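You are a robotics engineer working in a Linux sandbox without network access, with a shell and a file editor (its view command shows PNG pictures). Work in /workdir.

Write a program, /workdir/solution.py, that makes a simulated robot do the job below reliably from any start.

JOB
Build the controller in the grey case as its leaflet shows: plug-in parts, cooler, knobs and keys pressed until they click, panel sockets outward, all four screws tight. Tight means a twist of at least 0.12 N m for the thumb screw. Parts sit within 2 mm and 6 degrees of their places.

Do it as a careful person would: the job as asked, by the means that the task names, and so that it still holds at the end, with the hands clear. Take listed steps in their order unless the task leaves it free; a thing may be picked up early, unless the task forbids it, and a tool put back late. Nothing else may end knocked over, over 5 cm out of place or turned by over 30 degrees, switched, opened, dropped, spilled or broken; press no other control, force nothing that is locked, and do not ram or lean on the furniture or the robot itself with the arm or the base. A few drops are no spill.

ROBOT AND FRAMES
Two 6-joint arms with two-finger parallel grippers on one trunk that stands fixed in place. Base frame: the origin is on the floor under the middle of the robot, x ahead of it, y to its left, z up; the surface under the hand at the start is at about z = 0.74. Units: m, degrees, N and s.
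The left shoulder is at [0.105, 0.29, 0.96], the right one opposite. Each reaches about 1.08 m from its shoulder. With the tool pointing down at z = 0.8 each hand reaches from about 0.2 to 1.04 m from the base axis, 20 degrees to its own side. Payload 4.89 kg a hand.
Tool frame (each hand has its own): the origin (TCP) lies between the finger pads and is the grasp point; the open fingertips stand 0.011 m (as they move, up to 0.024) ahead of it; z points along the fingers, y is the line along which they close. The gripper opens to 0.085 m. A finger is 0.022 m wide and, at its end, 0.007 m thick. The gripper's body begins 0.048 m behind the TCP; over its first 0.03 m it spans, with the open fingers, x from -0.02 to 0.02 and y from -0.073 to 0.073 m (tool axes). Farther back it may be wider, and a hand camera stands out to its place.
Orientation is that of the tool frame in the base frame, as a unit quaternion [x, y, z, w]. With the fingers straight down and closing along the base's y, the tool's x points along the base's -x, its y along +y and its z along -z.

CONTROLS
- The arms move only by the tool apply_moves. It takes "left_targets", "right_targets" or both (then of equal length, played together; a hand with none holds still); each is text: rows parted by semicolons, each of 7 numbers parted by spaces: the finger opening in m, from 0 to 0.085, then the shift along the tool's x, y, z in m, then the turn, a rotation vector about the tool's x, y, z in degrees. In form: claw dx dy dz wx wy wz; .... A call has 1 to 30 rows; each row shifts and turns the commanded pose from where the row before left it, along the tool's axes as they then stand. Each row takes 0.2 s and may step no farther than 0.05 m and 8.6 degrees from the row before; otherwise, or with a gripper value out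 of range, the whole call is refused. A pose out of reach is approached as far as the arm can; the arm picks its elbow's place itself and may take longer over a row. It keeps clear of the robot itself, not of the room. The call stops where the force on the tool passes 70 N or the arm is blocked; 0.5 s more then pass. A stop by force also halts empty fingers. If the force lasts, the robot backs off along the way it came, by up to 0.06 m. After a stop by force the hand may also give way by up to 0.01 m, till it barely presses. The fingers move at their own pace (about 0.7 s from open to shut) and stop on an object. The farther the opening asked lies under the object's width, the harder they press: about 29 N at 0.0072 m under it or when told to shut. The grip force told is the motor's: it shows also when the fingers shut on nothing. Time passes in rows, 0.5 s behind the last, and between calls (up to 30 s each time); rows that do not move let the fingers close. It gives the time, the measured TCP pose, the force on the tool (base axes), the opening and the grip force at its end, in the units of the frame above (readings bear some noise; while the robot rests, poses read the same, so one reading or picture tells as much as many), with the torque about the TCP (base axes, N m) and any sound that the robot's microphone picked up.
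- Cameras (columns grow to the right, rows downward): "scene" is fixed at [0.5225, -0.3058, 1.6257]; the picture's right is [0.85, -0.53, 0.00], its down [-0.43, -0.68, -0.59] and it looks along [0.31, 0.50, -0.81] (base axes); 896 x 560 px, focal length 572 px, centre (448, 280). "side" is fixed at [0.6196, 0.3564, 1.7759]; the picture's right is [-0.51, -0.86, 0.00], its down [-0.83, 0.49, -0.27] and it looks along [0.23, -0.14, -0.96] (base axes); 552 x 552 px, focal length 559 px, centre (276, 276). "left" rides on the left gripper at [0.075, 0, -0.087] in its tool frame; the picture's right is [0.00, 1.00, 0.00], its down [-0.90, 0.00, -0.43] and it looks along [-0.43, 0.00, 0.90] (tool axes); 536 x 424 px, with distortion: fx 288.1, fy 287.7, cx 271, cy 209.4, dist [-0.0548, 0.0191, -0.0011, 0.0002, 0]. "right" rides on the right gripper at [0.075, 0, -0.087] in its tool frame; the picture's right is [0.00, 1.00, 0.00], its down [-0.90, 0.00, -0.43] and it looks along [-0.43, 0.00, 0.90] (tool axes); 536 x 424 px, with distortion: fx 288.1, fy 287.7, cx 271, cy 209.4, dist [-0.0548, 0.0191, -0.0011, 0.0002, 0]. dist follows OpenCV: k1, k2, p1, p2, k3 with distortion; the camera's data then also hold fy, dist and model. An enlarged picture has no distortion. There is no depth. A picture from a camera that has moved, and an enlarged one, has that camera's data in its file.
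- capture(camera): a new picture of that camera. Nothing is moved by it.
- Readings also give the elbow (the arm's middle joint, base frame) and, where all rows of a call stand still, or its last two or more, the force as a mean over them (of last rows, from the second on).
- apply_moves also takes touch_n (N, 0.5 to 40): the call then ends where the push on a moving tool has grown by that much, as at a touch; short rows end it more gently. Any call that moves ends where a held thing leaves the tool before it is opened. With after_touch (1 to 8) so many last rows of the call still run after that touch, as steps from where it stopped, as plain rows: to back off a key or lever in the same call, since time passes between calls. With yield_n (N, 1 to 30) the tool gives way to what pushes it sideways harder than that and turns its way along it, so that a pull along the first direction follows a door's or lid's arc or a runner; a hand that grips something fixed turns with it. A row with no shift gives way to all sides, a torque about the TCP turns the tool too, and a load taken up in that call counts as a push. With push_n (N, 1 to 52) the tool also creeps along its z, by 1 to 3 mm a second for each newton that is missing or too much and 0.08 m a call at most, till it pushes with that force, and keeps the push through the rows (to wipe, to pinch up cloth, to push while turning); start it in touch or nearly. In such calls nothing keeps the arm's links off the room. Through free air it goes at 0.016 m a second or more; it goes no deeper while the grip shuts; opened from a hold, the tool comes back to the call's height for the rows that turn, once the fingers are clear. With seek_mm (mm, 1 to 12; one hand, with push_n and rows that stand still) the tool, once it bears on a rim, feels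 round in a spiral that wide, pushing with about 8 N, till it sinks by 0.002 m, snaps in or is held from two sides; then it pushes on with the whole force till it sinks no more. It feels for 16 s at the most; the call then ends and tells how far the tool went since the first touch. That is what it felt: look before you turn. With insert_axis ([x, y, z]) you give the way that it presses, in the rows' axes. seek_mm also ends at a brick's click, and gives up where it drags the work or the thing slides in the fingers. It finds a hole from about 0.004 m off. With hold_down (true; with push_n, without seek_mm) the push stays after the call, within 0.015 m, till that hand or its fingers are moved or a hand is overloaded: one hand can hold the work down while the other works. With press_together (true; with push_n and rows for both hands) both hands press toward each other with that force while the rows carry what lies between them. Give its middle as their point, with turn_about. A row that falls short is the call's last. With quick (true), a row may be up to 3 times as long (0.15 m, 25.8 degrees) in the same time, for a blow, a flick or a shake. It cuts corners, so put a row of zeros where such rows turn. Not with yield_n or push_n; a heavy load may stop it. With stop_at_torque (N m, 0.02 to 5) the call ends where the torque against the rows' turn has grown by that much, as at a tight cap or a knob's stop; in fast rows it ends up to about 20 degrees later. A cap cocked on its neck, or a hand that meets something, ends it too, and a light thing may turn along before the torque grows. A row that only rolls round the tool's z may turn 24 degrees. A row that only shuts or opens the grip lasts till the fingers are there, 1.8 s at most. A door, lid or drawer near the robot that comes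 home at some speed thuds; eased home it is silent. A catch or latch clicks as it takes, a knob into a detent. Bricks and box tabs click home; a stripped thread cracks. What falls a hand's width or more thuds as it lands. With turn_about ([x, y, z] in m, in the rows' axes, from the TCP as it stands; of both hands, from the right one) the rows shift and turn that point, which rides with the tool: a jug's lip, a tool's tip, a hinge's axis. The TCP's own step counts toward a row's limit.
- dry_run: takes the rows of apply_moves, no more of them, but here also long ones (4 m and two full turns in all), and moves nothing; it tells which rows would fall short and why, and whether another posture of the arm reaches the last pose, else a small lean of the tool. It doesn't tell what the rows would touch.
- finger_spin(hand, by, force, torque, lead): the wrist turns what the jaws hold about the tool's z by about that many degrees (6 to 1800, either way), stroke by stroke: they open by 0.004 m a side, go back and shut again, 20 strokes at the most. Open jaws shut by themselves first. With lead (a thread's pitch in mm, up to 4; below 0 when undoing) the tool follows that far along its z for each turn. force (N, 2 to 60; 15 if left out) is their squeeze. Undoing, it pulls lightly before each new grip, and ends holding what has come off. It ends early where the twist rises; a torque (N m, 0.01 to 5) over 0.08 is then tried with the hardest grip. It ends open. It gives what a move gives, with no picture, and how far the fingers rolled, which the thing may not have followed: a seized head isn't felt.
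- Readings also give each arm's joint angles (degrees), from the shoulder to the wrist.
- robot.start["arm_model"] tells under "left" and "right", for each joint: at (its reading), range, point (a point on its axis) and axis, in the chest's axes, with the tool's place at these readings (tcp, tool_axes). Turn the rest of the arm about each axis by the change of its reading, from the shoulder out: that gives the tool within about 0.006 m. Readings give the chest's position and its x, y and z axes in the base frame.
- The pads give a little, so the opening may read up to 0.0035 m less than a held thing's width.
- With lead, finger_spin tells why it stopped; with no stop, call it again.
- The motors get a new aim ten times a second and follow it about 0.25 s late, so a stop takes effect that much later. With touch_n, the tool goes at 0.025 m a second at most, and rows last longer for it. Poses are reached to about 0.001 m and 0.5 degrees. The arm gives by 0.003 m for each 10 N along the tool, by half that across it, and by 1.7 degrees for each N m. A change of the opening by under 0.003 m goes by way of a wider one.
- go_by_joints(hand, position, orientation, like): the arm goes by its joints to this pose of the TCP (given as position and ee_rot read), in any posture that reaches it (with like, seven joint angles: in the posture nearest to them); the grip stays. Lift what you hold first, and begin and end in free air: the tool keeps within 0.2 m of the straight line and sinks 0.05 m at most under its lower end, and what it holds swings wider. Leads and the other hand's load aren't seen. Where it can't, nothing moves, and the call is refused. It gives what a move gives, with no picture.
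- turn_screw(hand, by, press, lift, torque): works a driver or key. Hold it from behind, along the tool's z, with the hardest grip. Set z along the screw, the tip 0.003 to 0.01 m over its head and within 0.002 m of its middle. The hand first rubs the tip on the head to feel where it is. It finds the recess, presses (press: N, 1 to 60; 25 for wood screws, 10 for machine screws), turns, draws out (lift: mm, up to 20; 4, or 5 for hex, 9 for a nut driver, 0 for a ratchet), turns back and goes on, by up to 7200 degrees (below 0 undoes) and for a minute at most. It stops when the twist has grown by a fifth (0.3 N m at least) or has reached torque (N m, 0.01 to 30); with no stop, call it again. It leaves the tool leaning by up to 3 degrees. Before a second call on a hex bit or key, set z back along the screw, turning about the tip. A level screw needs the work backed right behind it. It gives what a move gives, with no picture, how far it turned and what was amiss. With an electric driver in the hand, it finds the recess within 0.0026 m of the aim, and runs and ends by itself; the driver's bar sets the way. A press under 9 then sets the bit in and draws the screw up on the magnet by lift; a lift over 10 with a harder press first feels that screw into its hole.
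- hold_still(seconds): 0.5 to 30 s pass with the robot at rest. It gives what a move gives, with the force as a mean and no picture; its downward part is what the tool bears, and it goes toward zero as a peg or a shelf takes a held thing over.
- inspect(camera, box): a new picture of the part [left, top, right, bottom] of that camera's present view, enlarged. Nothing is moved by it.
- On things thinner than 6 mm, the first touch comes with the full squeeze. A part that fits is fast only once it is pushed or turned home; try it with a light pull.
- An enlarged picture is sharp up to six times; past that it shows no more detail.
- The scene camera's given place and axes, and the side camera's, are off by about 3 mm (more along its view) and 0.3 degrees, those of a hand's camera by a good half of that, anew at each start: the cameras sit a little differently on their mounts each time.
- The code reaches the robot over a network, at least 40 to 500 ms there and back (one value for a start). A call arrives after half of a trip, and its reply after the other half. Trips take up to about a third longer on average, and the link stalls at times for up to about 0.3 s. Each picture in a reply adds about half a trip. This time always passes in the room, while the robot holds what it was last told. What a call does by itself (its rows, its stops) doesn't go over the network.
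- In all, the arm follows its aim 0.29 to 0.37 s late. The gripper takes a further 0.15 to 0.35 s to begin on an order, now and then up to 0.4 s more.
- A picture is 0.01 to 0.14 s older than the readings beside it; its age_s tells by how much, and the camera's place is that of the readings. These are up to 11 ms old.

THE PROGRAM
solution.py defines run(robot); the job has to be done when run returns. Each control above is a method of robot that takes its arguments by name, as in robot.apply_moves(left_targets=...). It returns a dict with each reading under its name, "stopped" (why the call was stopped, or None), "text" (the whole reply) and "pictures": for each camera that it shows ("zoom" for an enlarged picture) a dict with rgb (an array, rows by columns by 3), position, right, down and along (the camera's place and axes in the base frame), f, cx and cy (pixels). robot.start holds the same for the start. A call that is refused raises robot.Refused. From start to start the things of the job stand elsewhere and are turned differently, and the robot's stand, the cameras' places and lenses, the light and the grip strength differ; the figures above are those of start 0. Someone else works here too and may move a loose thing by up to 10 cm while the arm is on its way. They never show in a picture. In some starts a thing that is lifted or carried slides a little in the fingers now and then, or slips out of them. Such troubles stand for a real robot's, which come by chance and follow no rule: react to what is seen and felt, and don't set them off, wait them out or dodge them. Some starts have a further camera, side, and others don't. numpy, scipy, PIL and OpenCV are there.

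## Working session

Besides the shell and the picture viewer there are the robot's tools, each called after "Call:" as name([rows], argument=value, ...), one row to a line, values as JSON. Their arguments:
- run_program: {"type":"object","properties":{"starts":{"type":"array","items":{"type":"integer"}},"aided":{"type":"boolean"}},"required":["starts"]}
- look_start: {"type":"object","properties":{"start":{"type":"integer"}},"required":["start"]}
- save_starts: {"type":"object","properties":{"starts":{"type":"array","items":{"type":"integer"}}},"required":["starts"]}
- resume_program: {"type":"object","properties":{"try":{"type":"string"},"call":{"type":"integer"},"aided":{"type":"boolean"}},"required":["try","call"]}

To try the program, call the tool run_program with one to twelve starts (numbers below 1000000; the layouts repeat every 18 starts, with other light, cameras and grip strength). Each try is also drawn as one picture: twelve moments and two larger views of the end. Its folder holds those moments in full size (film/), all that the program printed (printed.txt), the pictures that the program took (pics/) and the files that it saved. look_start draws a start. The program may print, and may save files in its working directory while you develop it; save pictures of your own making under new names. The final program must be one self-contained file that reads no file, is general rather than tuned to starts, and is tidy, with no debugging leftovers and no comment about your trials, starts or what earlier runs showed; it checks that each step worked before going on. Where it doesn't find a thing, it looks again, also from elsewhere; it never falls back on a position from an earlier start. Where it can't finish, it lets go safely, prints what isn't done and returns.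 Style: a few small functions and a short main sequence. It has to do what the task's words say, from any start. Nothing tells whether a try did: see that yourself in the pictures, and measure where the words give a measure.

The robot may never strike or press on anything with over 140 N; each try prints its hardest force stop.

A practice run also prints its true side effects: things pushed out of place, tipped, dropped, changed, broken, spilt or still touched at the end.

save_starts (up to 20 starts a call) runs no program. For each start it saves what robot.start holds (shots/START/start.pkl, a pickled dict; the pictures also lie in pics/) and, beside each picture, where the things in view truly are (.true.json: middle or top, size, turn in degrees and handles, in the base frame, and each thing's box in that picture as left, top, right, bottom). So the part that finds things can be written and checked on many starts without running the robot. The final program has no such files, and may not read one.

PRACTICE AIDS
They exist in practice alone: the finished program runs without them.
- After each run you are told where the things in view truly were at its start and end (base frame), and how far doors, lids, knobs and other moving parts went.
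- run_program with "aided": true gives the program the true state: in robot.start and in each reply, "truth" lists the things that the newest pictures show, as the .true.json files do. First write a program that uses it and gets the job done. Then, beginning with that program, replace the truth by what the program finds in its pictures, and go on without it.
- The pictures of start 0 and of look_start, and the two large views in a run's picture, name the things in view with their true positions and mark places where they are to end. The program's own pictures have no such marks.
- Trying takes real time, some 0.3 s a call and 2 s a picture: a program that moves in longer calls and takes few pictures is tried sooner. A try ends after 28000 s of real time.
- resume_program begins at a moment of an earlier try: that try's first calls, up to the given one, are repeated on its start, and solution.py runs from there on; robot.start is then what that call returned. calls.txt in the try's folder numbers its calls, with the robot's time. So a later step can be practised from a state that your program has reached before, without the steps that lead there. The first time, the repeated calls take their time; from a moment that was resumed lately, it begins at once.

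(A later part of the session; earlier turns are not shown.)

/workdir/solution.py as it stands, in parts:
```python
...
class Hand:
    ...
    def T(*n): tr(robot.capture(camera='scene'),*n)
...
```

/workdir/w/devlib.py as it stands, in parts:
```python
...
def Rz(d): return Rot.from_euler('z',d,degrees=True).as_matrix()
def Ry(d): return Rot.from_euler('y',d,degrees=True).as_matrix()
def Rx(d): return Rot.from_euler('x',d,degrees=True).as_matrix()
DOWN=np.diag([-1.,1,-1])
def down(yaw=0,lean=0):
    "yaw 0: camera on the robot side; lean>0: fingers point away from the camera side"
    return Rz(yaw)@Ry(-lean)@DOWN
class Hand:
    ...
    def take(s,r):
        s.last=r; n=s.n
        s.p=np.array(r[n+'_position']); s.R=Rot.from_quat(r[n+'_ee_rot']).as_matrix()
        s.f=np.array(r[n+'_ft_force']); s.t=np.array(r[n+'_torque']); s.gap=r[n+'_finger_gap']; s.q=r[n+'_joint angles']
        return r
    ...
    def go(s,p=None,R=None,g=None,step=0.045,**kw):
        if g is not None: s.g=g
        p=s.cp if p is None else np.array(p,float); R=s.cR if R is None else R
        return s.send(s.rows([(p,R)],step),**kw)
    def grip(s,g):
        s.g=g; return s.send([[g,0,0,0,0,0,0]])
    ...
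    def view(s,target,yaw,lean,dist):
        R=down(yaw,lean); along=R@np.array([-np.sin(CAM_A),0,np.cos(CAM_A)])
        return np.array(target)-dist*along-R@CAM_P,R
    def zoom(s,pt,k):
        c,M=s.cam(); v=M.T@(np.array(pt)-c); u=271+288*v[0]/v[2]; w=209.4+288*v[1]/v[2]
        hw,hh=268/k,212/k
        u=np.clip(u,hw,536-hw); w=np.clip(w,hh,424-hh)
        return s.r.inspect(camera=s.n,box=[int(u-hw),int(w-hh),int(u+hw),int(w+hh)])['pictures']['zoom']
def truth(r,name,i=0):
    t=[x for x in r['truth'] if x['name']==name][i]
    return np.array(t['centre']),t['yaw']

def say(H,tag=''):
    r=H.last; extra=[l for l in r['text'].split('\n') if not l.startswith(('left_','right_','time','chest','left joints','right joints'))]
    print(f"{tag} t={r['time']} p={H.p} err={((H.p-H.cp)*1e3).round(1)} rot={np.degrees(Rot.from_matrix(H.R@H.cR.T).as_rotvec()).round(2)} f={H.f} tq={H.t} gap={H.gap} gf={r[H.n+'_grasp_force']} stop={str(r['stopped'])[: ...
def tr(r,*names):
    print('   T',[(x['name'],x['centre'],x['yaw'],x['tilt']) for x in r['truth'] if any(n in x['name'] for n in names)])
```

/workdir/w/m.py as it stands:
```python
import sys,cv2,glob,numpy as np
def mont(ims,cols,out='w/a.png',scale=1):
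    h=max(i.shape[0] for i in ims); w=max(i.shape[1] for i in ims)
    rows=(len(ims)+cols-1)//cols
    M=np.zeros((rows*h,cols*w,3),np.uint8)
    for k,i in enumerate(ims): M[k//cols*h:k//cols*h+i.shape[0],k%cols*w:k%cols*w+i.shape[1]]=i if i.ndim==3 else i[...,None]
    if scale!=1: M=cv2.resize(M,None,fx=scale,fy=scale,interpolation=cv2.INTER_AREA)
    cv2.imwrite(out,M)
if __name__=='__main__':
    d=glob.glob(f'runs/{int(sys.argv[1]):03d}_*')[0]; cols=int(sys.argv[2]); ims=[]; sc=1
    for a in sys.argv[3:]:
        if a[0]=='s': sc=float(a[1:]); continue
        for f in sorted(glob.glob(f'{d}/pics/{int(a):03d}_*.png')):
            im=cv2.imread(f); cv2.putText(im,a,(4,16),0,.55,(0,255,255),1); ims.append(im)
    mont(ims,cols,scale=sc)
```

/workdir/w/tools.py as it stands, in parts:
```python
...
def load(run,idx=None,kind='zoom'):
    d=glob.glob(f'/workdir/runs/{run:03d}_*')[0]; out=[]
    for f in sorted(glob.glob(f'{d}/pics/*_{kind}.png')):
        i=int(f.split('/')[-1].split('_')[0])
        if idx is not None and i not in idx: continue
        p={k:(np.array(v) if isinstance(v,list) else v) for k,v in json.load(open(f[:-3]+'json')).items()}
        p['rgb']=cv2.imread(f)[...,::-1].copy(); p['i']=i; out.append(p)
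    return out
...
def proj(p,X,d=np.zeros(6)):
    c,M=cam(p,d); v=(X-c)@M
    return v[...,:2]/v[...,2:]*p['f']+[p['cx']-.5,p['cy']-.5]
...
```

Call:
run_program(starts=[6,14], aided=true)

```text
start 6: the program ran to its end; ended at 35 s after 21 calls; force stops 0; side effects: none; picture: runs/011_start6/film.png
truly, at the start (base frame, m): controller case middle [0.897, 0.179, 0.764], turned -65.0 degrees; main board middle [0.664, 0.396, 0.78], turned -83.0 degrees; case fan middle [0.941, 0.431, 0.763], turned -72.0 degrees; input panel middle [0.943, -0.089, 0.764], turned -97.0 degrees; output panel middle [0.987, -0.094, 0.764], turned -97.0 degrees; controller cover middle [0.754, -0.094, 0.764], turned -87.0 degrees; plug-in relay middle [0.859, 0.505, 0.761], turned 18.0 degrees; power brick middle [0.875, 0.46, 0.759], turned -72.0 degrees; radio card middle [0.911, 0.522, 0.761], turned -72.0 degrees; input card middle [0.926, 0.477, 0.761], turned 108.0 degrees; backup battery middle [0.89, 0.414, 0.762], turned -72.0 degrees; processor cooler middle [0.808, 0.477, 0.764], turned -72.0 degrees; key cap middle [0.824, 0.428, 0.759], turned -72.0 degrees; key cap middle [0.836, 0.392, 0.759], turned -72.0 degrees; thumb screw middle [0.905, 0.003, 0.754], turned -97.0 degrees; thumb screw middle [0.901, -0.03, 0.754], turned -97.0 degrees
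truly, at the end (base frame, m): controller case middle [0.69, 0.235, 0.764], turned -37.0 degrees; main board middle [0.629, 0.438, 0.78], turned -89.0 degrees; case fan middle [0.941, 0.431, 0.763], turned -72.0 degrees; input panel middle [0.857, 0.099, 0.764], turned -103.0 degrees; output panel middle [0.9, 0.089, 0.764], turned -103.0 degrees; controller cover middle [0.736, -0.088, 0.764], turned -74.0 degrees; plug-in relay middle [0.859, 0.505, 0.761], turned 18.0 degrees; power brick middle [0.875, 0.46, 0.759], turned -72.0 degrees; radio card middle [0.911, 0.522, 0.761], turned -72.0 degrees; input card middle [0.926, 0.477, 0.761], turned 108.0 degrees; backup battery middle [0.89, 0.414, 0.762], turned -72.0 degrees; processor cooler middle [0.808, 0.477, 0.764], turned -72.0 degrees; key cap middle [0.824, 0.428, 0.759], turned -72.0 degrees; key cap middle [0.836, 0.392, 0.759], turned -72.0 degrees; thumb screw middle [0.829, 0.194, 0.754], turned -103.0 degrees; thumb screw middle [0.819, 0.165, 0.758], turned -116.0 degrees
press t=9.8 p=[0.8965 0.1785 0.7611] err=[0. 0. 0.] rot=[0. 0. 0.] f=[-7.2  1.6 24.2] tq=[ 0.33  0.31 -0.01] gap=0.0724 gf=10.9 stop=None
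drag t=12.7 p=[0.8143 0.1789 0.7426] err=[0. 0. 0.] rot=[0. 0. 0.] f=[-4.4  0.2  9.4] tq=[-0.04  0.06 -0.04] gap=0.0793 gf=1.1 stop=stopped in row 11 (left hand): the held thing left the tool;
   T [('controller case', [0.866, 0.182, 0.764], -62.0, 0)]
drag t=16.8 p=[0.6812 0.1805 0.733 ] err=[0. 0. 0.] rot=[0. 0. 0.] f=[23.6 -0.1 30.3] tq=[ 0.85  0.58 -0.67] gap=0.088 gf=0.6 stop=None
   T [('controller case', [0.756, 0.186, 0.764], -62.0, 0)]
 t=23.1 p=[ 0.9053 -0.0807  0.7792] err=[-4.3  2.2 -6.1] rot=[-1.58  0.11  0.9 ] f=[-2.9  0.8  6.3] tq=[ 0.04  0.08 -0.02] gap=0.0 gf=23.3 stop=None
press t=25.0 p=[ 0.9065 -0.0813  0.7791] err=[0. 0. 0.] rot=[0. 0. 0.] f=[-5.9  3.4 13.3] tq=[0.12 0.16 0.  ] gap=0.0 gf=23.8 stop=None
   T [('input panel', [0.944, -0.089, 0.764], -97.0, 0)]
slide t=27.6 p=[ 0.9103 -0.0088  0.7792] err=[0. 0. 0.] rot=[0. 0. 0.] f=[  4.2 -14.4  17.2] tq=[-0.18  0.   -0.05] gap=0.0 gf=23.0 stop=None
   T [('input panel', [0.945, -0.058, 0.764], -97.0, 1)]
slide t=32.5 p=[0.8288 0.1513 0.7793] err=[0. 0. 0.] rot=[0. 0. 0.] f=[ 8.  -9.  32.6] tq=[ 0.08  0.03 -0.06] gap=0.0 gf=23.2 stop=None
   T [('input panel', [0.858, 0.098, 0.763], -103.0, 3)]
   T [('input panel', [0.857, 0.099, 0.764], -103.0, 1)]

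start 14: the program ran to its end; ended at 29 s after 21 calls; force stops 0; side effects: none; picture: runs/011_start14/film.png
truly, at the start (base frame, m): controller case middle [0.803, 0.185, 0.764], turned -75.0 degrees; main board middle [0.689, 0.418, 0.78], turned -91.0 degrees; case fan middle [0.921, 0.389, 0.763], turned -90.0 degrees; input panel middle [0.938, -0.07, 0.764], turned -78.0 degrees; output panel middle [0.98, -0.061, 0.764], turned -78.0 degrees; controller cover middle [0.686, -0.07, 0.764], turned -108.0 degrees; plug-in relay middle [0.867, 0.485, 0.761], turned 0.0 degrees; power brick middle [0.867, 0.437, 0.759], turned -90.0 degrees; radio card middle [0.921, 0.485, 0.761], turned -90.0 degrees; input card middle [0.921, 0.437, 0.761], turned 90.0 degrees; backup battery middle [0.867, 0.389, 0.762], turned -90.0 degrees; processor cooler middle [0.809, 0.475, 0.764], turned -90.0 degrees; key cap middle [0.809, 0.423, 0.759], turned -90.0 degrees; key cap middle [0.809, 0.385, 0.759], turned -90.0 degrees; thumb screw middle [0.871, 0.005, 0.754], turned -78.0 degrees; thumb screw middle [0.878, -0.029, 0.754], turned -78.0 degrees
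truly, at the end (base frame, m): controller case middle [0.729, 0.258, 0.764], turned -67.0 degrees; main board middle [0.671, 0.446, 0.78], turned -89.0 degrees; case fan middle [0.92, 0.389, 0.763], turned -91.0 degrees; input panel middle [0.941, -0.033, 0.764], turned -77.0 degrees; output panel middle [0.983, -0.024, 0.764], turned -77.0 degrees; controller cover middle [0.686, -0.07, 0.764], turned -108.0 degrees; plug-in relay middle [0.867, 0.486, 0.761], turned -1.0 degrees; power brick middle [0.867, 0.438, 0.759], turned -91.0 degrees; radio card middle [0.922, 0.485, 0.761], turned -91.0 degrees; input card middle [0.921, 0.437, 0.761], turned 89.0 degrees; backup battery middle [0.866, 0.39, 0.762], turned -91.0 degrees; processor cooler middle [0.809, 0.477, 0.764], turned -91.0 degrees; key cap middle [0.809, 0.425, 0.759], turned -91.0 degrees; key cap middle [0.808, 0.387, 0.759], turned -91.0 degrees; thumb screw middle [0.873, 0.04, 0.754], turned -77.0 degrees; thumb screw middle [0.881, 0.007, 0.754], turned -77.0 degrees
press t=8.6 p=[0.8035 0.1833 0.7606] err=[0. 0. 0.] rot=[0. 0. 0.] f=[-7.9  0.2 27.2] tq=[0.39 0.28 0.07] gap=0.0746 gf=11.7 stop=None
drag t=10.2 p=[0.7782 0.1838 0.7544] err=[0. 0. 0.] rot=[0. 0. 0.] f=[-0.4 -0.5  3.3] tq=[-0.01  0.08 -0.01] gap=0.0749 gf=0.2 stop=stopped in row 5 (left hand): the held thing left the tool; 
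   T [('controller case', [0.803, 0.185, 0.764], -75.0, 0)]
drag t=13.4 p=[0.6784 0.1791 0.729 ] err=[0. 0. 0.] rot=[0. 0. 0.] f=[13.1 -3.4 24.3] tq=[ 1.    0.28 -0.84] gap=0.0876 gf=0.1 stop=None
   T [('controller case', [0.769, 0.197, 0.764], -69.0, 0)]
 t=18.4 p=[ 0.9039 -0.0663  0.7793] err=[-0.5  8.8 -6. ] rot=[-1.52  0.66  1.44] f=[-3.9  1.7  6.5] tq=[0.09 0.1  0.01] gap=0.0002 gf=22.9 stop=None
press t=20.1 p=[ 0.9041 -0.0664  0.7792] err=[0. 0. 0.] rot=[0. 0. 0.] f=[-6.7  2.1 13.6] tq=[0.1  0.17 0.02] gap=0.0002 gf=23.1 stop=None
   T [('input panel', [0.938, -0.07, 0.764], -78.0, 0)]
slide t=22.7 p=[0.9076 0.01   0.7791] err=[0. 0. 0.] rot=[0. 0. 0.] f=[ 1.8 -8.7 13.3] tq=[-0.19 -0.03 -0.04] gap=0.0002 gf=18.0 stop=None
   T [('input panel', [0.941, -0.033, 0.764], -77.0, 2)]
slide t=27.1 p=[0.83   0.1495 0.7662] err=[0. 0. 0.] rot=[0. 0. 0.] f=[ 11.3 -15.9  22.4] tq=[0.75 0.73 0.16] gap=0.0002 gf=22.6 stop=None
   T [('input panel', [0.941, -0.033, 0.764], -77.0, 0)]
   T [('input panel', [0.941, -0.033, 0.764], -77.0, 0)]
```

View /workdir/runs/011_start6/film.png

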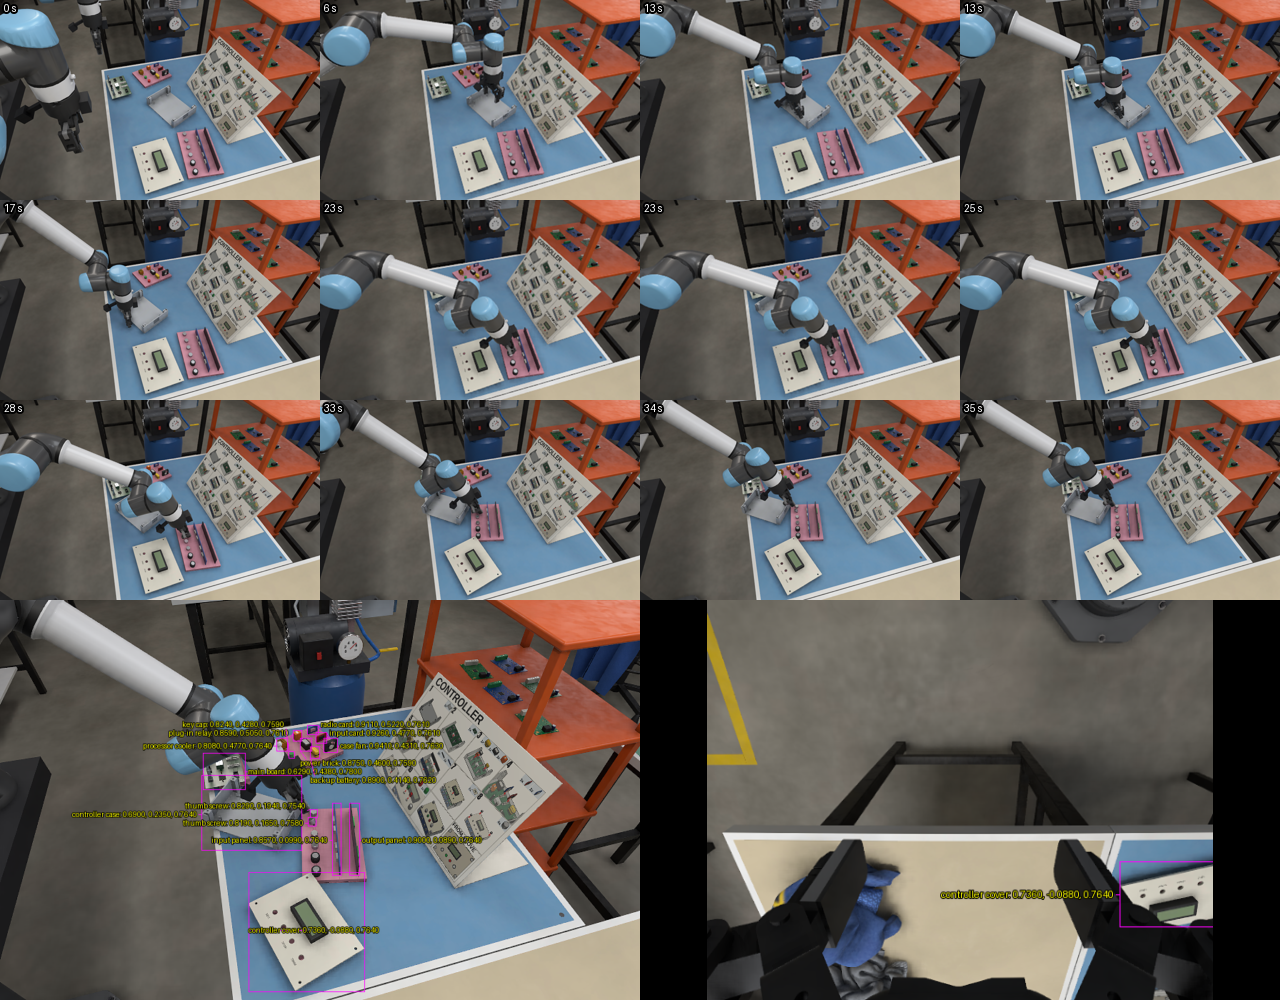

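```bash
cd /workdir; cat > w/t9.py <<'E'
def fmt(rows): return '; '.join(' '.join(f'{v:.6f}' for v in r) for r in rows)
def both(L,Q,wl,wr,step=.045,**kw):
    a,b=L.rows(wl,step),Q.rows(wr,step); n=max(len(a),len(b))
    a+=[[L.g,0,0,0,0,0,0]]*(n-len(a)); b+=[[Q.g,0,0,0,0,0,0]]*(n-len(b))
    for i in range(0,n,30):
        r=L.r.apply_moves(left_targets=fmt(a[i:i+30]),right_targets=fmt(b[i:i+30]),**kw)
    for H,w in((L,wl),(Q,wr)):
        H.take(r); H.cp,H.cR=(H.p,H.R) if r['stopped'] else w[-1]
def carry(L,Q,c,yaw,half,z,legs,N,name):
    L.g=Q.g=0; pose={}
    for H,s in((L,1),(Q,-1)):
        R=Rz(yaw+90)@Rx(-s*10)@Ry(-25)@DOWN
        pose[s]=np.array([c[0],c[1],.74+z])+Rz(yaw+90)@[0,s*(half+.007+.005),0]-.0248*R[:,2],R
    up=np.array([0,0,1.])
    both(L,Q,*[[(pose[s][0]+.09*up,pose[s][1])] for s in(1,-1)])
    both(L,Q,*[[pose[s]] for s in(1,-1)],step=.02); say(L,'down'); say(Q)
    def push(d,a,n):
        rows={}
        for H in(L,Q): rows[H.n+'_targets']=fmt([[0,*((Rz(a*i/n)@H.R).T@d/n),*(H.R.T@up*a/n)] for i in range(n)])
        mid=(L.p+Q.p)/2+.0248*(L.R[:,2]+Q.R[:,2])/2
        r=L.r.apply_moves(**rows,push_n=N,press_together=True,turn_about=list(map(float,Q.R.T@(mid-Q.p))))
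        for H in(L,Q): H.take(r); H.cp,H.cR=H.p,H.R; say(H,'push')
        tr(L.r.capture(camera='scene'),name)
    push(np.zeros(3),0,4)
    for c1,y1 in legs:
        d=np.array([c1[0]-c[0],c1[1]-c[1],0]); push(d,y1-yaw,int(np.clip(np.linalg.norm(d)/.01,4,30))); c,yaw=c1,y1
    e=Rz(yaw+90)[:,1]*.006
    both(L,Q,[(L.cp+e,L.cR),(L.cp+e+.09*up,L.cR)],[(Q.cp-e,Q.cR),(Q.cp-e+.09*up,Q.cR)])
def run(robot):
    L=Hand(robot,'left'); Q=Hand(robot,'right'); st=robot.start
    c,yaw=truth(st,'controller case')
    carry(L,Q,c,yaw,.1,.036,[((.70,.178),-90)],10,'ler case')
    c,yaw=truth(st,'input panel'); c=c+Rz(yaw)@[0,-.007,0]
    carry(L,Q,c,yaw,.105,.009,[((c[0]-.01,.10),-90),((.87,.14),-90)],7,'input p')
    robot.inspect(camera='scene',box=[200,100,750,480])
    carry(L,Q,(.87,.14),-90,.105,.009,[((c[0]-.01,.10),-90),(c,yaw)],7,'input p')
    both(L,Q,[(np.array([.62,.1,.9]),down(0))],[(np.array([.62,-.15,.9]),down(0))])
    L.go([.6,.1,.95],down(90)); 
    Q.go(*Q.view([.6,.1,.96],90,62,.25))
    for g in(.085,.04,.02,.0): L.grip(g); Q.zoom([.6,.1,.96],1.6)
    say(L)
E
cat w/devlib.py w/t9.py > solution.py
```

```text
(no output)
```

Call:
run_program(starts=[6,14], aided=true)

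```text
start 6: the program ran to its end; ended at 63 s after 37 calls; force stops 0; side effects: none; picture: runs/012_start6/film.png
truly, at the start (base frame, m): controller case middle [0.897, 0.179, 0.764], turned -65.0 degrees; main board middle [0.664, 0.396, 0.78], turned -83.0 degrees; case fan middle [0.941, 0.431, 0.763], turned -72.0 degrees; input panel middle [0.943, -0.089, 0.764], turned -97.0 degrees; output panel middle [0.987, -0.094, 0.764], turned -97.0 degrees; controller cover middle [0.754, -0.094, 0.764], turned -87.0 degrees; plug-in relay middle [0.859, 0.505, 0.761], turned 18.0 degrees; power brick middle [0.875, 0.46, 0.759], turned -72.0 degrees; radio card middle [0.911, 0.522, 0.761], turned -72.0 degrees; input card middle [0.926, 0.477, 0.761], turned 108.0 degrees; backup battery middle [0.89, 0.414, 0.762], turned -72.0 degrees; processor cooler middle [0.808, 0.477, 0.764], turned -72.0 degrees; key cap middle [0.824, 0.428, 0.759], turned -72.0 degrees; key cap middle [0.836, 0.392, 0.759], turned -72.0 degrees; thumb screw middle [0.905, 0.003, 0.754], turned -97.0 degrees; thumb screw middle [0.901, -0.03, 0.754], turned -97.0 degrees
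truly, at the end (base frame, m): controller case middle [0.707, 0.178, 0.764], turned -91.0 degrees; main board middle [0.664, 0.396, 0.78], turned -83.0 degrees; case fan middle [0.941, 0.431, 0.763], turned -72.0 degrees; input panel middle [0.964, -0.11, 0.764], turned -111.0 degrees; output panel middle [1.004, -0.125, 0.764], turned -111.0 degrees; controller cover middle [0.754, -0.094, 0.764], turned -87.0 degrees; plug-in relay middle [0.859, 0.505, 0.761], turned 18.0 degrees; power brick middle [0.875, 0.46, 0.759], turned -72.0 degrees; radio card middle [0.911, 0.522, 0.761], turned -72.0 degrees; input card middle [0.926, 0.477, 0.761], turned 108.0 degrees; backup battery middle [0.89, 0.414, 0.762], turned -72.0 degrees; processor cooler middle [0.808, 0.477, 0.764], turned -72.0 degrees; key cap middle [0.824, 0.428, 0.759], turned -72.0 degrees; key cap middle [0.836, 0.392, 0.759], turned -72.0 degrees; thumb screw middle [0.949, -0.01, 0.754], turned -111.0 degrees; thumb screw middle [0.937, -0.042, 0.754], turned -111.0 degrees
5] rot=[0.73 0.23 0.09] f=[ 0.1 -1.2  0.9] tq=[-0.05 -0.01 -0.02] gap=0.0001 gf=21.7 stop=None
push t=21.9 p=[0.9394 0.0269 0.7767] err=[0. 0. 0.] rot=[0. 0. 0.] f=[0.5 6.6 2.4] tq=[0.15 0.02 0.  ] gap=0.0 gf=23.3 stop=None
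push t=21.9 p=[ 0.911  -0.1999  0.7712] err=[0. 0. 0.] rot=[0. 0. 0.] f=[ 0.3 -7.3  0.6] tq=[-0.15 -0.01 -0.05] gap=0.0001 gf=21.4 stop=None
   T [('input panel', [0.943, -0.089, 0.764], -97.0, 1)]
push t=26.6 p=[0.9185 0.2558 0.7758] err=[0. 0. 0.] rot=[0. 0. 0.] f=[-0.4  0.   0.7] tq=[-0.01  0.01  0.02] gap=0.0 gf=23.0 stop=None
push t=26.6 p=[ 0.9116 -0.0576  0.7722] err=[0. 0. 0.] rot=[0. 0. 0.] f=[-0.6 -3.5  0.6] tq=[-0.1   0.03 -0.02] gap=0.0001 gf=22.3 stop=None
   T [('input panel', [0.951, 0.052, 0.764], -101.0, 2)]
push t=28.9 p=[0.8619 0.3021 0.7754] err=[0. 0. 0.] rot=[0. 0. 0.] f=[ 0.   0.7 -0.1] tq=[-0.03  0.01  0.01] gap=0.0 gf=23.4 stop=None
push t=28.9 p=[ 0.8554 -0.0238  0.7731] err=[0. 0. 0.] rot=[0. 0. 0.] f=[-1.1 -6.9  4.4] tq=[-0.13  0.03 -0.05] gap=0.0001 gf=21.7 stop=None
   T [('input panel', [0.942, 0.07, 0.764], -108.0, 3)]
down t=35.6 p=[0.8605 0.2609 0.7701] err=[ 1. -0. -1.] rot=[-0.02  0.2   0.11] f=[0.9 0.9 0.6] tq=[0.   0.03 0.01] gap=0.0 gf=23.6 stop=None
 t=35.6 p=[0.8595 0.0196 0.7792] err=[-0.   0.5  8.1] rot=[ 0.31 -0.18  0.15] f=[-5.1 -1.4 18. ] tq=[-0.05  0.12 -0.02] gap=0.0001 gf=22.4 stop=None
push t=37.2 p=[0.8604 0.2563 0.7701] err=[0. 0. 0.] rot=[0. 0. 0.] f=[-0.5  0.3 -1. ] tq=[0. 0. 0.] gap=0.0 gf=23.7 stop=None
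push t=37.2 p=[0.86   0.0203 0.7793] err=[0. 0. 0.] rot=[0. 0. 0.] f=[-6.3 -8.9 19.1] tq=[-0.22  0.13 -0.01] gap=0.0001 gf=21.2 stop=None
   T [('input panel', [0.942, 0.07, 0.764], -108.0, 2)]
push t=39.5 p=[0.9163 0.2001 0.7706] err=[0. 0. 0.] rot=[0. 0. 0.] f=[-1.2  1.4  2.3] tq=[ 0.03 -0.01  0.01] gap=0.0 gf=23.5 stop=None
push t=39.5 p=[0.9114 0.0041 0.7791] err=[0. 0. 0.] rot=[0. 0. 0.] f=[-15.3   4.2  17.7] tq=[0.11 0.3  0.11] gap=0.0001 gf=21.9 stop=None
   T [('input panel', [0.953, 0.067, 0.764], -107.0, 4)]
push t=44.2 p=[0.9395 0.0263 0.7694] err=[0. 0. 0.] rot=[0. 0. 0.] f=[-0.7  2.1 -0.1] tq=[0.02 0.   0.01] gap=0.0 gf=23.9 stop=None
push t=44.2 p=[ 0.9126 -0.1944  0.7794] err=[0. 0. 0.] rot=[0. 0. 0.] f=[-1.3 10.3 15.8] tq=[ 0.28 -0.01  0.04] gap=0.0001 gf=21.9 stop=None
   T [('input panel', [0.965, -0.11, 0.764], -111.0, 3)]
 t=62.8 p=[0.5999 0.1004 0.951 ] err=[-0.1  0.4  1. ] rot=[-0.   -0.32 -0.16] f=[0.1 0.3 0.7] tq=[-0.01  0.   -0.03] gap=0.0 gf=22.0 stop=None

start 14: the program ran to its end; ended at 56 s after 37 calls; force stops 0; side effects: none; picture: runs/012_start14/film.png
truly, at the start (base frame, m): controller case middle [0.803, 0.185, 0.764], turned -75.0 degrees; main board middle [0.689, 0.418, 0.78], turned -91.0 degrees; case fan middle [0.921, 0.389, 0.763], turned -90.0 degrees; input panel middle [0.938, -0.07, 0.764], turned -78.0 degrees; output panel middle [0.98, -0.061, 0.764], turned -78.0 degrees; controller cover middle [0.686, -0.07, 0.764], turned -108.0 degrees; plug-in relay middle [0.867, 0.485, 0.761], turned 0.0 degrees; power brick middle [0.867, 0.437, 0.759], turned -90.0 degrees; radio card middle [0.921, 0.485, 0.761], turned -90.0 degrees; input card middle [0.921, 0.437, 0.761], turned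 90.0 degrees; backup battery middle [0.867, 0.389, 0.762], turned -90.0 degrees; processor cooler middle [0.809, 0.475, 0.764], turned -90.0 degrees; key cap middle [0.809, 0.423, 0.759], turned -90.0 degrees; key cap middle [0.809, 0.385, 0.759], turned -90.0 degrees; thumb screw middle [0.871, 0.005, 0.754], turned -78.0 degrees; thumb screw middle [0.878, -0.029, 0.754], turned -78.0 degrees
truly, at the end (base frame, m): controller case middle [0.703, 0.178, 0.764], turned -90.0 degrees; main board middle [0.689, 0.418, 0.78], turned -91.0 degrees; case fan middle [0.921, 0.389, 0.763], turned -90.0 degrees; input panel middle [0.938, -0.07, 0.764], turned -78.0 degrees; output panel middle [0.98, -0.061, 0.764], turned -78.0 degrees; controller cover middle [0.686, -0.07, 0.764], turned -108.0 degrees; plug-in relay middle [0.867, 0.485, 0.761], turned 0.0 degrees; power brick middle [0.867, 0.437, 0.759], turned -90.0 degrees; radio card middle [0.921, 0.485, 0.761], turned -90.0 degrees; input card middle [0.921, 0.437, 0.761], turned 90.0 degrees; backup battery middle [0.867, 0.389, 0.762], turned -90.0 degrees; processor cooler middle [0.809, 0.475, 0.764], turned -90.0 degrees; key cap middle [0.809, 0.423, 0.759], turned -90.0 degrees; key cap middle [0.809, 0.385, 0.759], turned -90.0 degrees; thumb screw middle [0.871, 0.006, 0.754], turned -78.0 degrees; thumb screw middle [0.878, -0.027, 0.754], turned -78.0 degrees
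0.7713] err=[0.2 4.6 0.2] rot=[0.55 0.22 0.03] f=[ 0.   0.  -0.6] tq=[0.01 0.01 0.03] gap=0.0 gf=23.1 stop=None
push t=17.9 p=[0.8932 0.0372 0.773 ] err=[0. 0. 0.] rot=[0. 0. 0.] f=[-2.5  7.5  0.9] tq=[0.15 0.06 0.01] gap=0.0 gf=16.6 stop=None
push t=17.9 p=[ 0.9455 -0.1849  0.7711] err=[0. 0. 0.] rot=[0. 0. 0.] f=[ 1.7 -8.8 -0.2] tq=[-0.17 -0.02 -0.01] gap=0.0 gf=21.8 stop=None
   T [('input panel', [0.937, -0.07, 0.764], -78.0, 1)]
push t=22.2 p=[0.8999 0.2493 0.7717] err=[0. 0. 0.] rot=[0. 0. 0.] f=[ 0.2  0.1 -0.1] tq=[0.03 0.   0.  ] gap=0.0 gf=17.1 stop=None
push t=22.2 p=[ 0.9158 -0.0511  0.7729] err=[0. 0. 0.] rot=[0. 0. 0.] f=[-1.2 -4.   0.3] tq=[-0.1  -0.01  0.02] gap=0.0 gf=23.3 stop=None
   T [('input panel', [0.918, 0.064, 0.764], -82.0, 2)]
push t=24.4 p=[0.8483 0.2957 0.772 ] err=[0. 0. 0.] rot=[0. 0. 0.] f=[-0.4  0.5  0.7] tq=[ 0.02 -0.01 -0.01] gap=0.0 gf=16.4 stop=None
push t=24.4 p=[ 0.8656 -0.0169  0.7735] err=[0. 0. 0.] rot=[0. 0. 0.] f=[ 1.6 -2.5 -0.5] tq=[-0.08 -0.06 -0.01] gap=0.0 gf=22.6 stop=None
   T [('input panel', [0.897, 0.096, 0.764], -92.0, 3)]
down t=29.0 p=[0.8595 0.2602 0.7706] err=[-0.  -0.7 -0.5] rot=[-0.03  0.16 -0.36] f=[ 0.1  0.2 -0.4] tq=[0.04 0.01 0.02] gap=0.0 gf=17.6 stop=None
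 t=29.0 p=[0.8581 0.0198 0.7791] err=[-1.4  0.7  8. ] rot=[ 0.49 -0.27 -0.17] f=[-3.4 -3.2 16.1] tq=[-0.04  0.08 -0.07] gap=0.0 gf=22.6 stop=None
push t=30.6 p=[0.8601 0.2557 0.7711] err=[0. 0. 0.] rot=[0. 0. 0.] f=[0.5 0.5 0.8] tq=[ 0.01 -0.03 -0.01] gap=0.0 gf=16.8 stop=None
push t=30.6 p=[0.859  0.0218 0.7793] err=[0. 0. 0.] rot=[0. 0. 0.] f=[-4.  -8.5 16.2] tq=[-0.22  0.09  0.03] gap=0.0 gf=22.8 stop=None
   T [('input panel', [0.898, 0.096, 0.764], -92.0, 2)]
push t=32.7 p=[0.9108 0.2016 0.7712] err=[0. 0. 0.] rot=[0. 0. 0.] f=[-2.3  7.2  1.5] tq=[ 0.15  0.1  -0.02] gap=0.0 gf=16.5 stop=None
push t=32.7 p=[0.9064 0.0046 0.7792] err=[0. 0. 0.] rot=[0. 0. 0.] f=[-9.7  2.4 16.1] tq=[0.06 0.16 0.14] gap=0.0 gf=17.9 stop=None
   T [('input panel', [0.92, 0.086, 0.764], -86.0, 4)]
push t=37.4 p=[0.8996 0.04   0.7726] err=[0. 0. 0.] rot=[0. 0. 0.] f=[0.  3.1 0.4] tq=[ 0.08  0.04 -0.01] gap=0.0 gf=16.3 stop=None
push t=37.4 p=[ 0.9411 -0.1838  0.7781] err=[0. 0. 0.] rot=[0. 0. 0.] f=[-1.2  6.9 12.9] tq=[0.26 0.07 0.02] gap=0.0 gf=23.1 stop=None
   T [('input panel', [0.937, -0.07, 0.764], -78.0, 1)]
 t=55.4 p=[0.5994 0.0999 0.9483] err=[-0.6 -0.1 -1.7] rot=[-0.41 -0.24 -0.16] f=[-0.7  0.4 -0.8] tq=[ 0.   -0.02  0.01] gap=0.0 gf=22.3 stop=None
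```

```bash
cd /workdir; head -14 runs/012_start6/printed.txt; head -14 runs/012_start14/printed.txt; ls runs/012_start6/pics; python3 - <<'E'
import glob,cv2,sys
sys.path.insert(0,'w')
from m import mont
f=sorted(glob.glob('runs/012_start6/pics/*zoom.png'))
mont([cv2.imread(x) for x in f[-4:]],2)
E
mkdir -p w/keep; cp runs/012_start6/pics/03*zoom* w/keep/
```

```text
down t=6.7 p=[0.8392 0.2814 0.7982] err=[0.7 1.8 0.1] rot=[-0.28 -0.09 -0.05] f=[ 0.1 -0.8  0.4] tq=[-0.02 -0.01 -0.03] gap=0.0 gf=22.8 stop=None
 t=6.7 p=[0.9377 0.0691 0.7971] err=[ 1.2 -0.4 -1. ] rot=[-0.06 -0.11 -0.05] f=[-0.3 -0.1 -0.3] tq=[ 0.01 -0.01  0.06] gap=0.0001 gf=22.4 stop=None
push t=8.3 p=[0.8409 0.2792 0.7981] err=[0. 0. 0.] rot=[0. 0. 0.] f=[-7.4 11.6  1.7] tq=[ 0.08  0.07 -0.01] gap=0.0 gf=23.0 stop=None
push t=8.3 p=[0.9368 0.0712 0.7973] err=[0. 0. 0.] rot=[0. 0. 0.] f=[ 5.8 -9.3 -0.8] tq=[-0.08 -0.06 -0.01] gap=0.0001 gf=21.4 stop=None
   T [('controller case', [0.897, 0.179, 0.764], -65.0, 0)]
push t=13.2 p=[0.6884 0.2925 0.7969] err=[0. 0. 0.] rot=[0. 0. 0.] f=[ 0.6 11.  -3.7] tq=[0.17 0.02 0.01] gap=0.0 gf=23.0 stop=None
push t=13.2 p=[0.6891 0.0635 0.7963] err=[0. 0. 0.] rot=[0. 0. 0.] f=[  0.  -10.7  -2.5] tq=[-0.2  -0.06  0.04] gap=0.0001 gf=21.8 stop=None
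   T [('controller case', [0.708, 0.178, 0.764], -90.0, 0)]
down t=20.3 p=[0.9394 0.0274 0.7767] err=[-1.  -5.7  5.6] rot=[-0.51 -0.36 -0.36] f=[-0.7  3.   1.5] tq=[ 0.07 -0.03  0.  ] gap=0.0 gf=23.1 stop=None
 t=20.3 p=[ 0.9115 -0.2009  0.7716] err=[0.6 6.  0.5] rot=[0.73 0.23 0.09] f=[ 0.1 -1.2  0.9] tq=[-0.05 -0.01 -0.02] gap=0.0001 gf=21.7 stop=None
push t=21.9 p=[0.9394 0.0269 0.7767] err=[0. 0. 0.] rot=[0. 0. 0.] f=[0.5 6.6 2.4] tq=[0.15 0.02 0.  ] gap=0.0 gf=23.3 stop=None
push t=21.9 p=[ 0.911  -0.1999  0.7712] err=[0. 0. 0.] rot=[0. 0. 0.] f=[ 0.3 -7.3  0.6] tq=[-0.15 -0.01 -0.05] gap=0.0001 gf=21.4 stop=None
   T [('input panel', [0.943, -0.089, 0.764], -97.0, 1)]
push t=26.6 p=[0.9185 0.2558 0.7758] err=[0. 0. 0.] rot=[0. 0. 0.] f=[-0.4  0.   0.7] tq=[-0.01  0.01  0.02] gap=0.0 gf=23.0 stop=None
down t=4.2 p=[0.7635 0.2944 0.7984] err=[0.6 0.2 0.3] rot=[0.06 0.14 0.28] f=[ 0.  -1.1 -0.2] tq=[ 0.03  0.   -0.01] gap=0.0 gf=17.0 stop=None
 t=4.2 p=[0.8239 0.0712 0.7985] err=[1.  0.9 0.4] rot=[-0.04 -0.14 -0.06] f=[0.1 0.5 0.4] tq=[-0.02  0.04 -0.03] gap=0.0 gf=22.6 stop=None
push t=5.8 p=[0.7636 0.2925 0.7984] err=[0. 0. 0.] rot=[0. 0. 0.] f=[-3.7  7.6 -0.6] tq=[ 0.07  0.03 -0.01] gap=0.0 gf=17.0 stop=None
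push t=5.8 p=[0.8235 0.0713 0.7984] err=[0. 0. 0.] rot=[0. 0. 0.] f=[ -0.4 -12.3   0.4] tq=[-0.1  -0.06  0.08] gap=0.0 gf=22.6 stop=None
   T [('controller case', [0.803, 0.185, 0.764], -75.0, 0)]
push t=8.8 p=[0.6897 0.2927 0.7973] err=[0. 0. 0.] rot=[0. 0. 0.] f=[ 1.2 10.2 -1.3] tq=[ 0.12 -0.09  0.05] gap=0.0 gf=16.5 stop=None
push t=8.8 p=[0.6899 0.0635 0.7973] err=[0. 0. 0.] rot=[0. 0. 0.] f=[  1.5 -11.2  -1.4] tq=[-0.19 -0.12 -0.05] gap=0.0 gf=22.2 stop=None
   T [('controller case', [0.703, 0.178, 0.764], -90.0, 0)]
down t=16.3 p=[0.8922 0.0405 0.7731] err=[-3.6 -4.1  2. ] rot=[-0.21 -0.02 -0.58] f=[0.1 0.2 0.8] tq=[-0.02 -0.04  0.03] gap=0.0 gf=16.7 stop=None
 t=16.3 p=[ 0.9462 -0.1873  0.7713] err=[0.2 4.6 0.2] rot=[0.55 0.22 0.03] f=[ 0.   0.  -0.6] tq=[0.01 0.01 0.03] gap=0.0 gf=23.1 stop=None
push t=17.9 p=[0.8932 0.0372 0.773 ] err=[0. 0. 0.] rot=[0. 0. 0.] f=[-2.5  7.5  0.9] tq=[0.15 0.06 0.01] gap=0.0 gf=16.6 stop=None
push t=17.9 p=[ 0.9455 -0.1849  0.7711] err=[0. 0. 0.] rot=[0. 0. 0.] f=[ 1.7 -8.8 -0.2] tq=[-0.17 -0.02 -0.01] gap=0.0 gf=21.8 stop=None
   T [('input panel', [0.937, -0.07, 0.764], -78.0, 1)]
push t=22.2 p=[0.8999 0.2493 0.7717] err=[0. 0. 0.] rot=[0. 0. 0.] f=[ 0.2  0.1 -0.1] tq=[0.03 0.   0.  ] gap=0.0 gf=17.1 stop=None
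000_left.json
000_left.png
000_right.json
000_right.png
000_scene.json
000_scene.png
000_side.json
000_side.png
005_scene.json
005_scene.png
007_scene.json
007_scene.png
013_scene.json
013_scene.png
015_scene.json
015_scene.png
017_scene.json
017_scene.png
019_zoom.json
019_zoom.png
024_scene.json
024_scene.png
026_scene.json
026_scene.png
028_scene.json
028_scene.png
036_zoom.json
036_zoom.png
038_zoom.json
038_zoom.png
040_zoom.json
040_zoom.png
043_zoom.json
043_zoom.png
```

View /workdir/w/a.png

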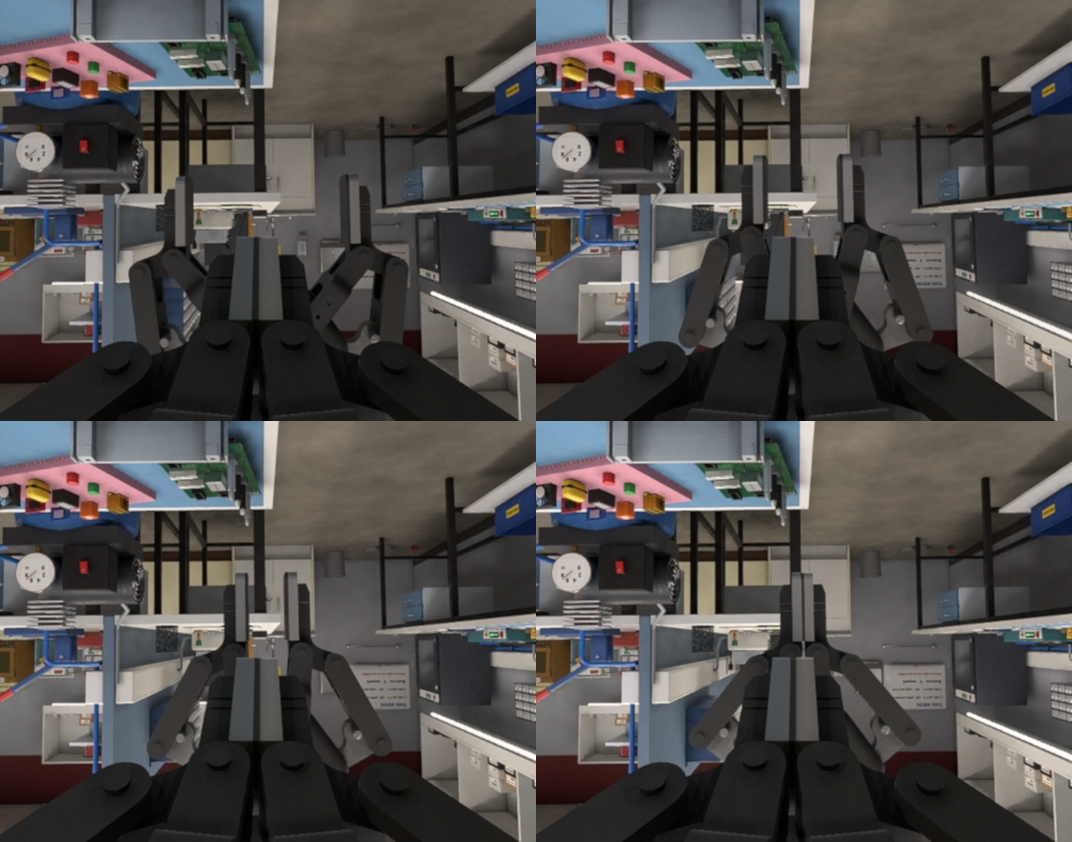

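```bash
cd /workdir; python3 - <<'E'
import glob,cv2,sys,json,numpy as np
sys.path.insert(0,'w')
from tools import *
ims=[]
for i in (36,38,43):
    p={k:(np.array(v) if isinstance(v,list) else v) for k,v in json.load(open(f'w/keep/{i:03d}_zoom.json')).items()}
    im=cv2.imread(f'w/keep/{i:03d}_zoom.png')
    xs=np.arange(-80,80,.25); zs=np.arange(80,-35,-.25)
    X,Z=np.meshgrid(xs,zs); G=np.stack([599.9+X,np.full(X.shape,100.4-11),951+Z],-1)
    uv=proj(p,G).astype(np.float32); o=cv2.remap(im,uv[...,0],uv[...,1],cv2.INTER_CUBIC); o=(255*(o/255)**.6).astype(np.uint8)
    for x in range(-80,80,10):
        cv2.putText(o,str(x),(int((x+80)*4)-8,12),0,.35,(0,255,255),1)
        for z in range(-30,80,10):
            cv2.drawMarker(o,(int((x+80)*4),int((80-z)*4)),(0,255,255),0,4); cv2.putText(o,str(z),(0,int((80-z)*4)),0,.35,(0,255,255),1)
    ims.append(o)
mont(ims,2)
E
```

```text
Traceback (most recent call last):
  File "<stdin>", line 6, in <module>
FileNotFoundError: [Errno 2] No such file or directory: 'w/keep/043_zoom.json'
```

View /workdir/w/a.png

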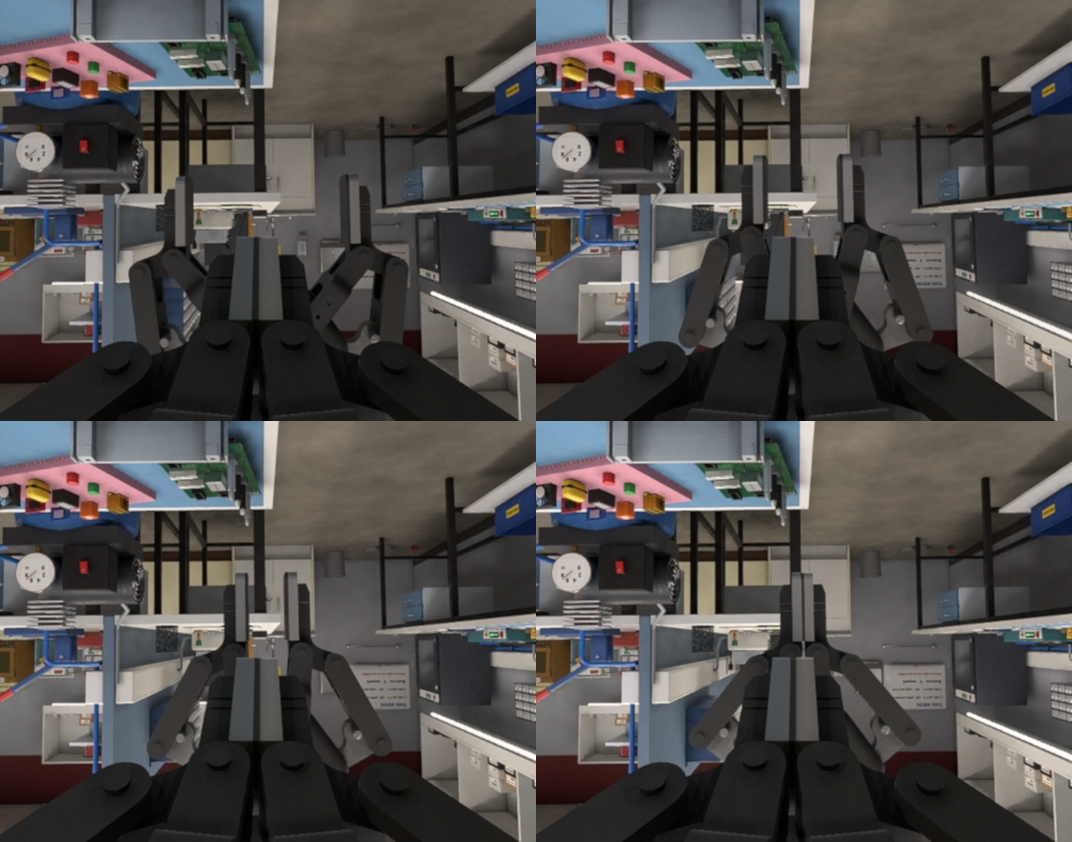

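```bash
cd /workdir; cp runs/012_start6/pics/04*zoom* w/keep/; python3 - <<'E'
import glob,cv2,sys,json,numpy as np
sys.path.insert(0,'w')
from tools import *
ims=[]
for i in (38,43):
    p={k:(np.array(v) if isinstance(v,list) else v) for k,v in json.load(open(f'w/keep/{i:03d}_zoom.json')).items()}
    im=cv2.imread(f'w/keep/{i:03d}_zoom.png')
    xs=np.arange(-80,80,.25); zs=np.arange(80,-35,-.25)
    X,Z=np.meshgrid(xs,zs); G=np.stack([599.9+X,np.full(X.shape,100.4-11),951+Z],-1)
    uv=proj(p,G).astype(np.float32); o=cv2.remap(im,uv[...,0],uv[...,1],cv2.INTER_CUBIC); o=(255*(o/255)**.6).astype(np.uint8)
    for x in range(-80,80,10):
        cv2.putText(o,str(x),(int((x+80)*4)-8,12),0,.35,(0,255,255),1)
        for z in range(-30,80,10):
            cv2.drawMarker(o,(int((x+80)*4),int((80-z)*4)),(0,255,255),0,4); cv2.putText(o,str(z),(0,int((80-z)*4)),0,.35,(0,255,255),1)
    ims.append(o)
mont(ims,2)
E
```

```text
(no output)
```

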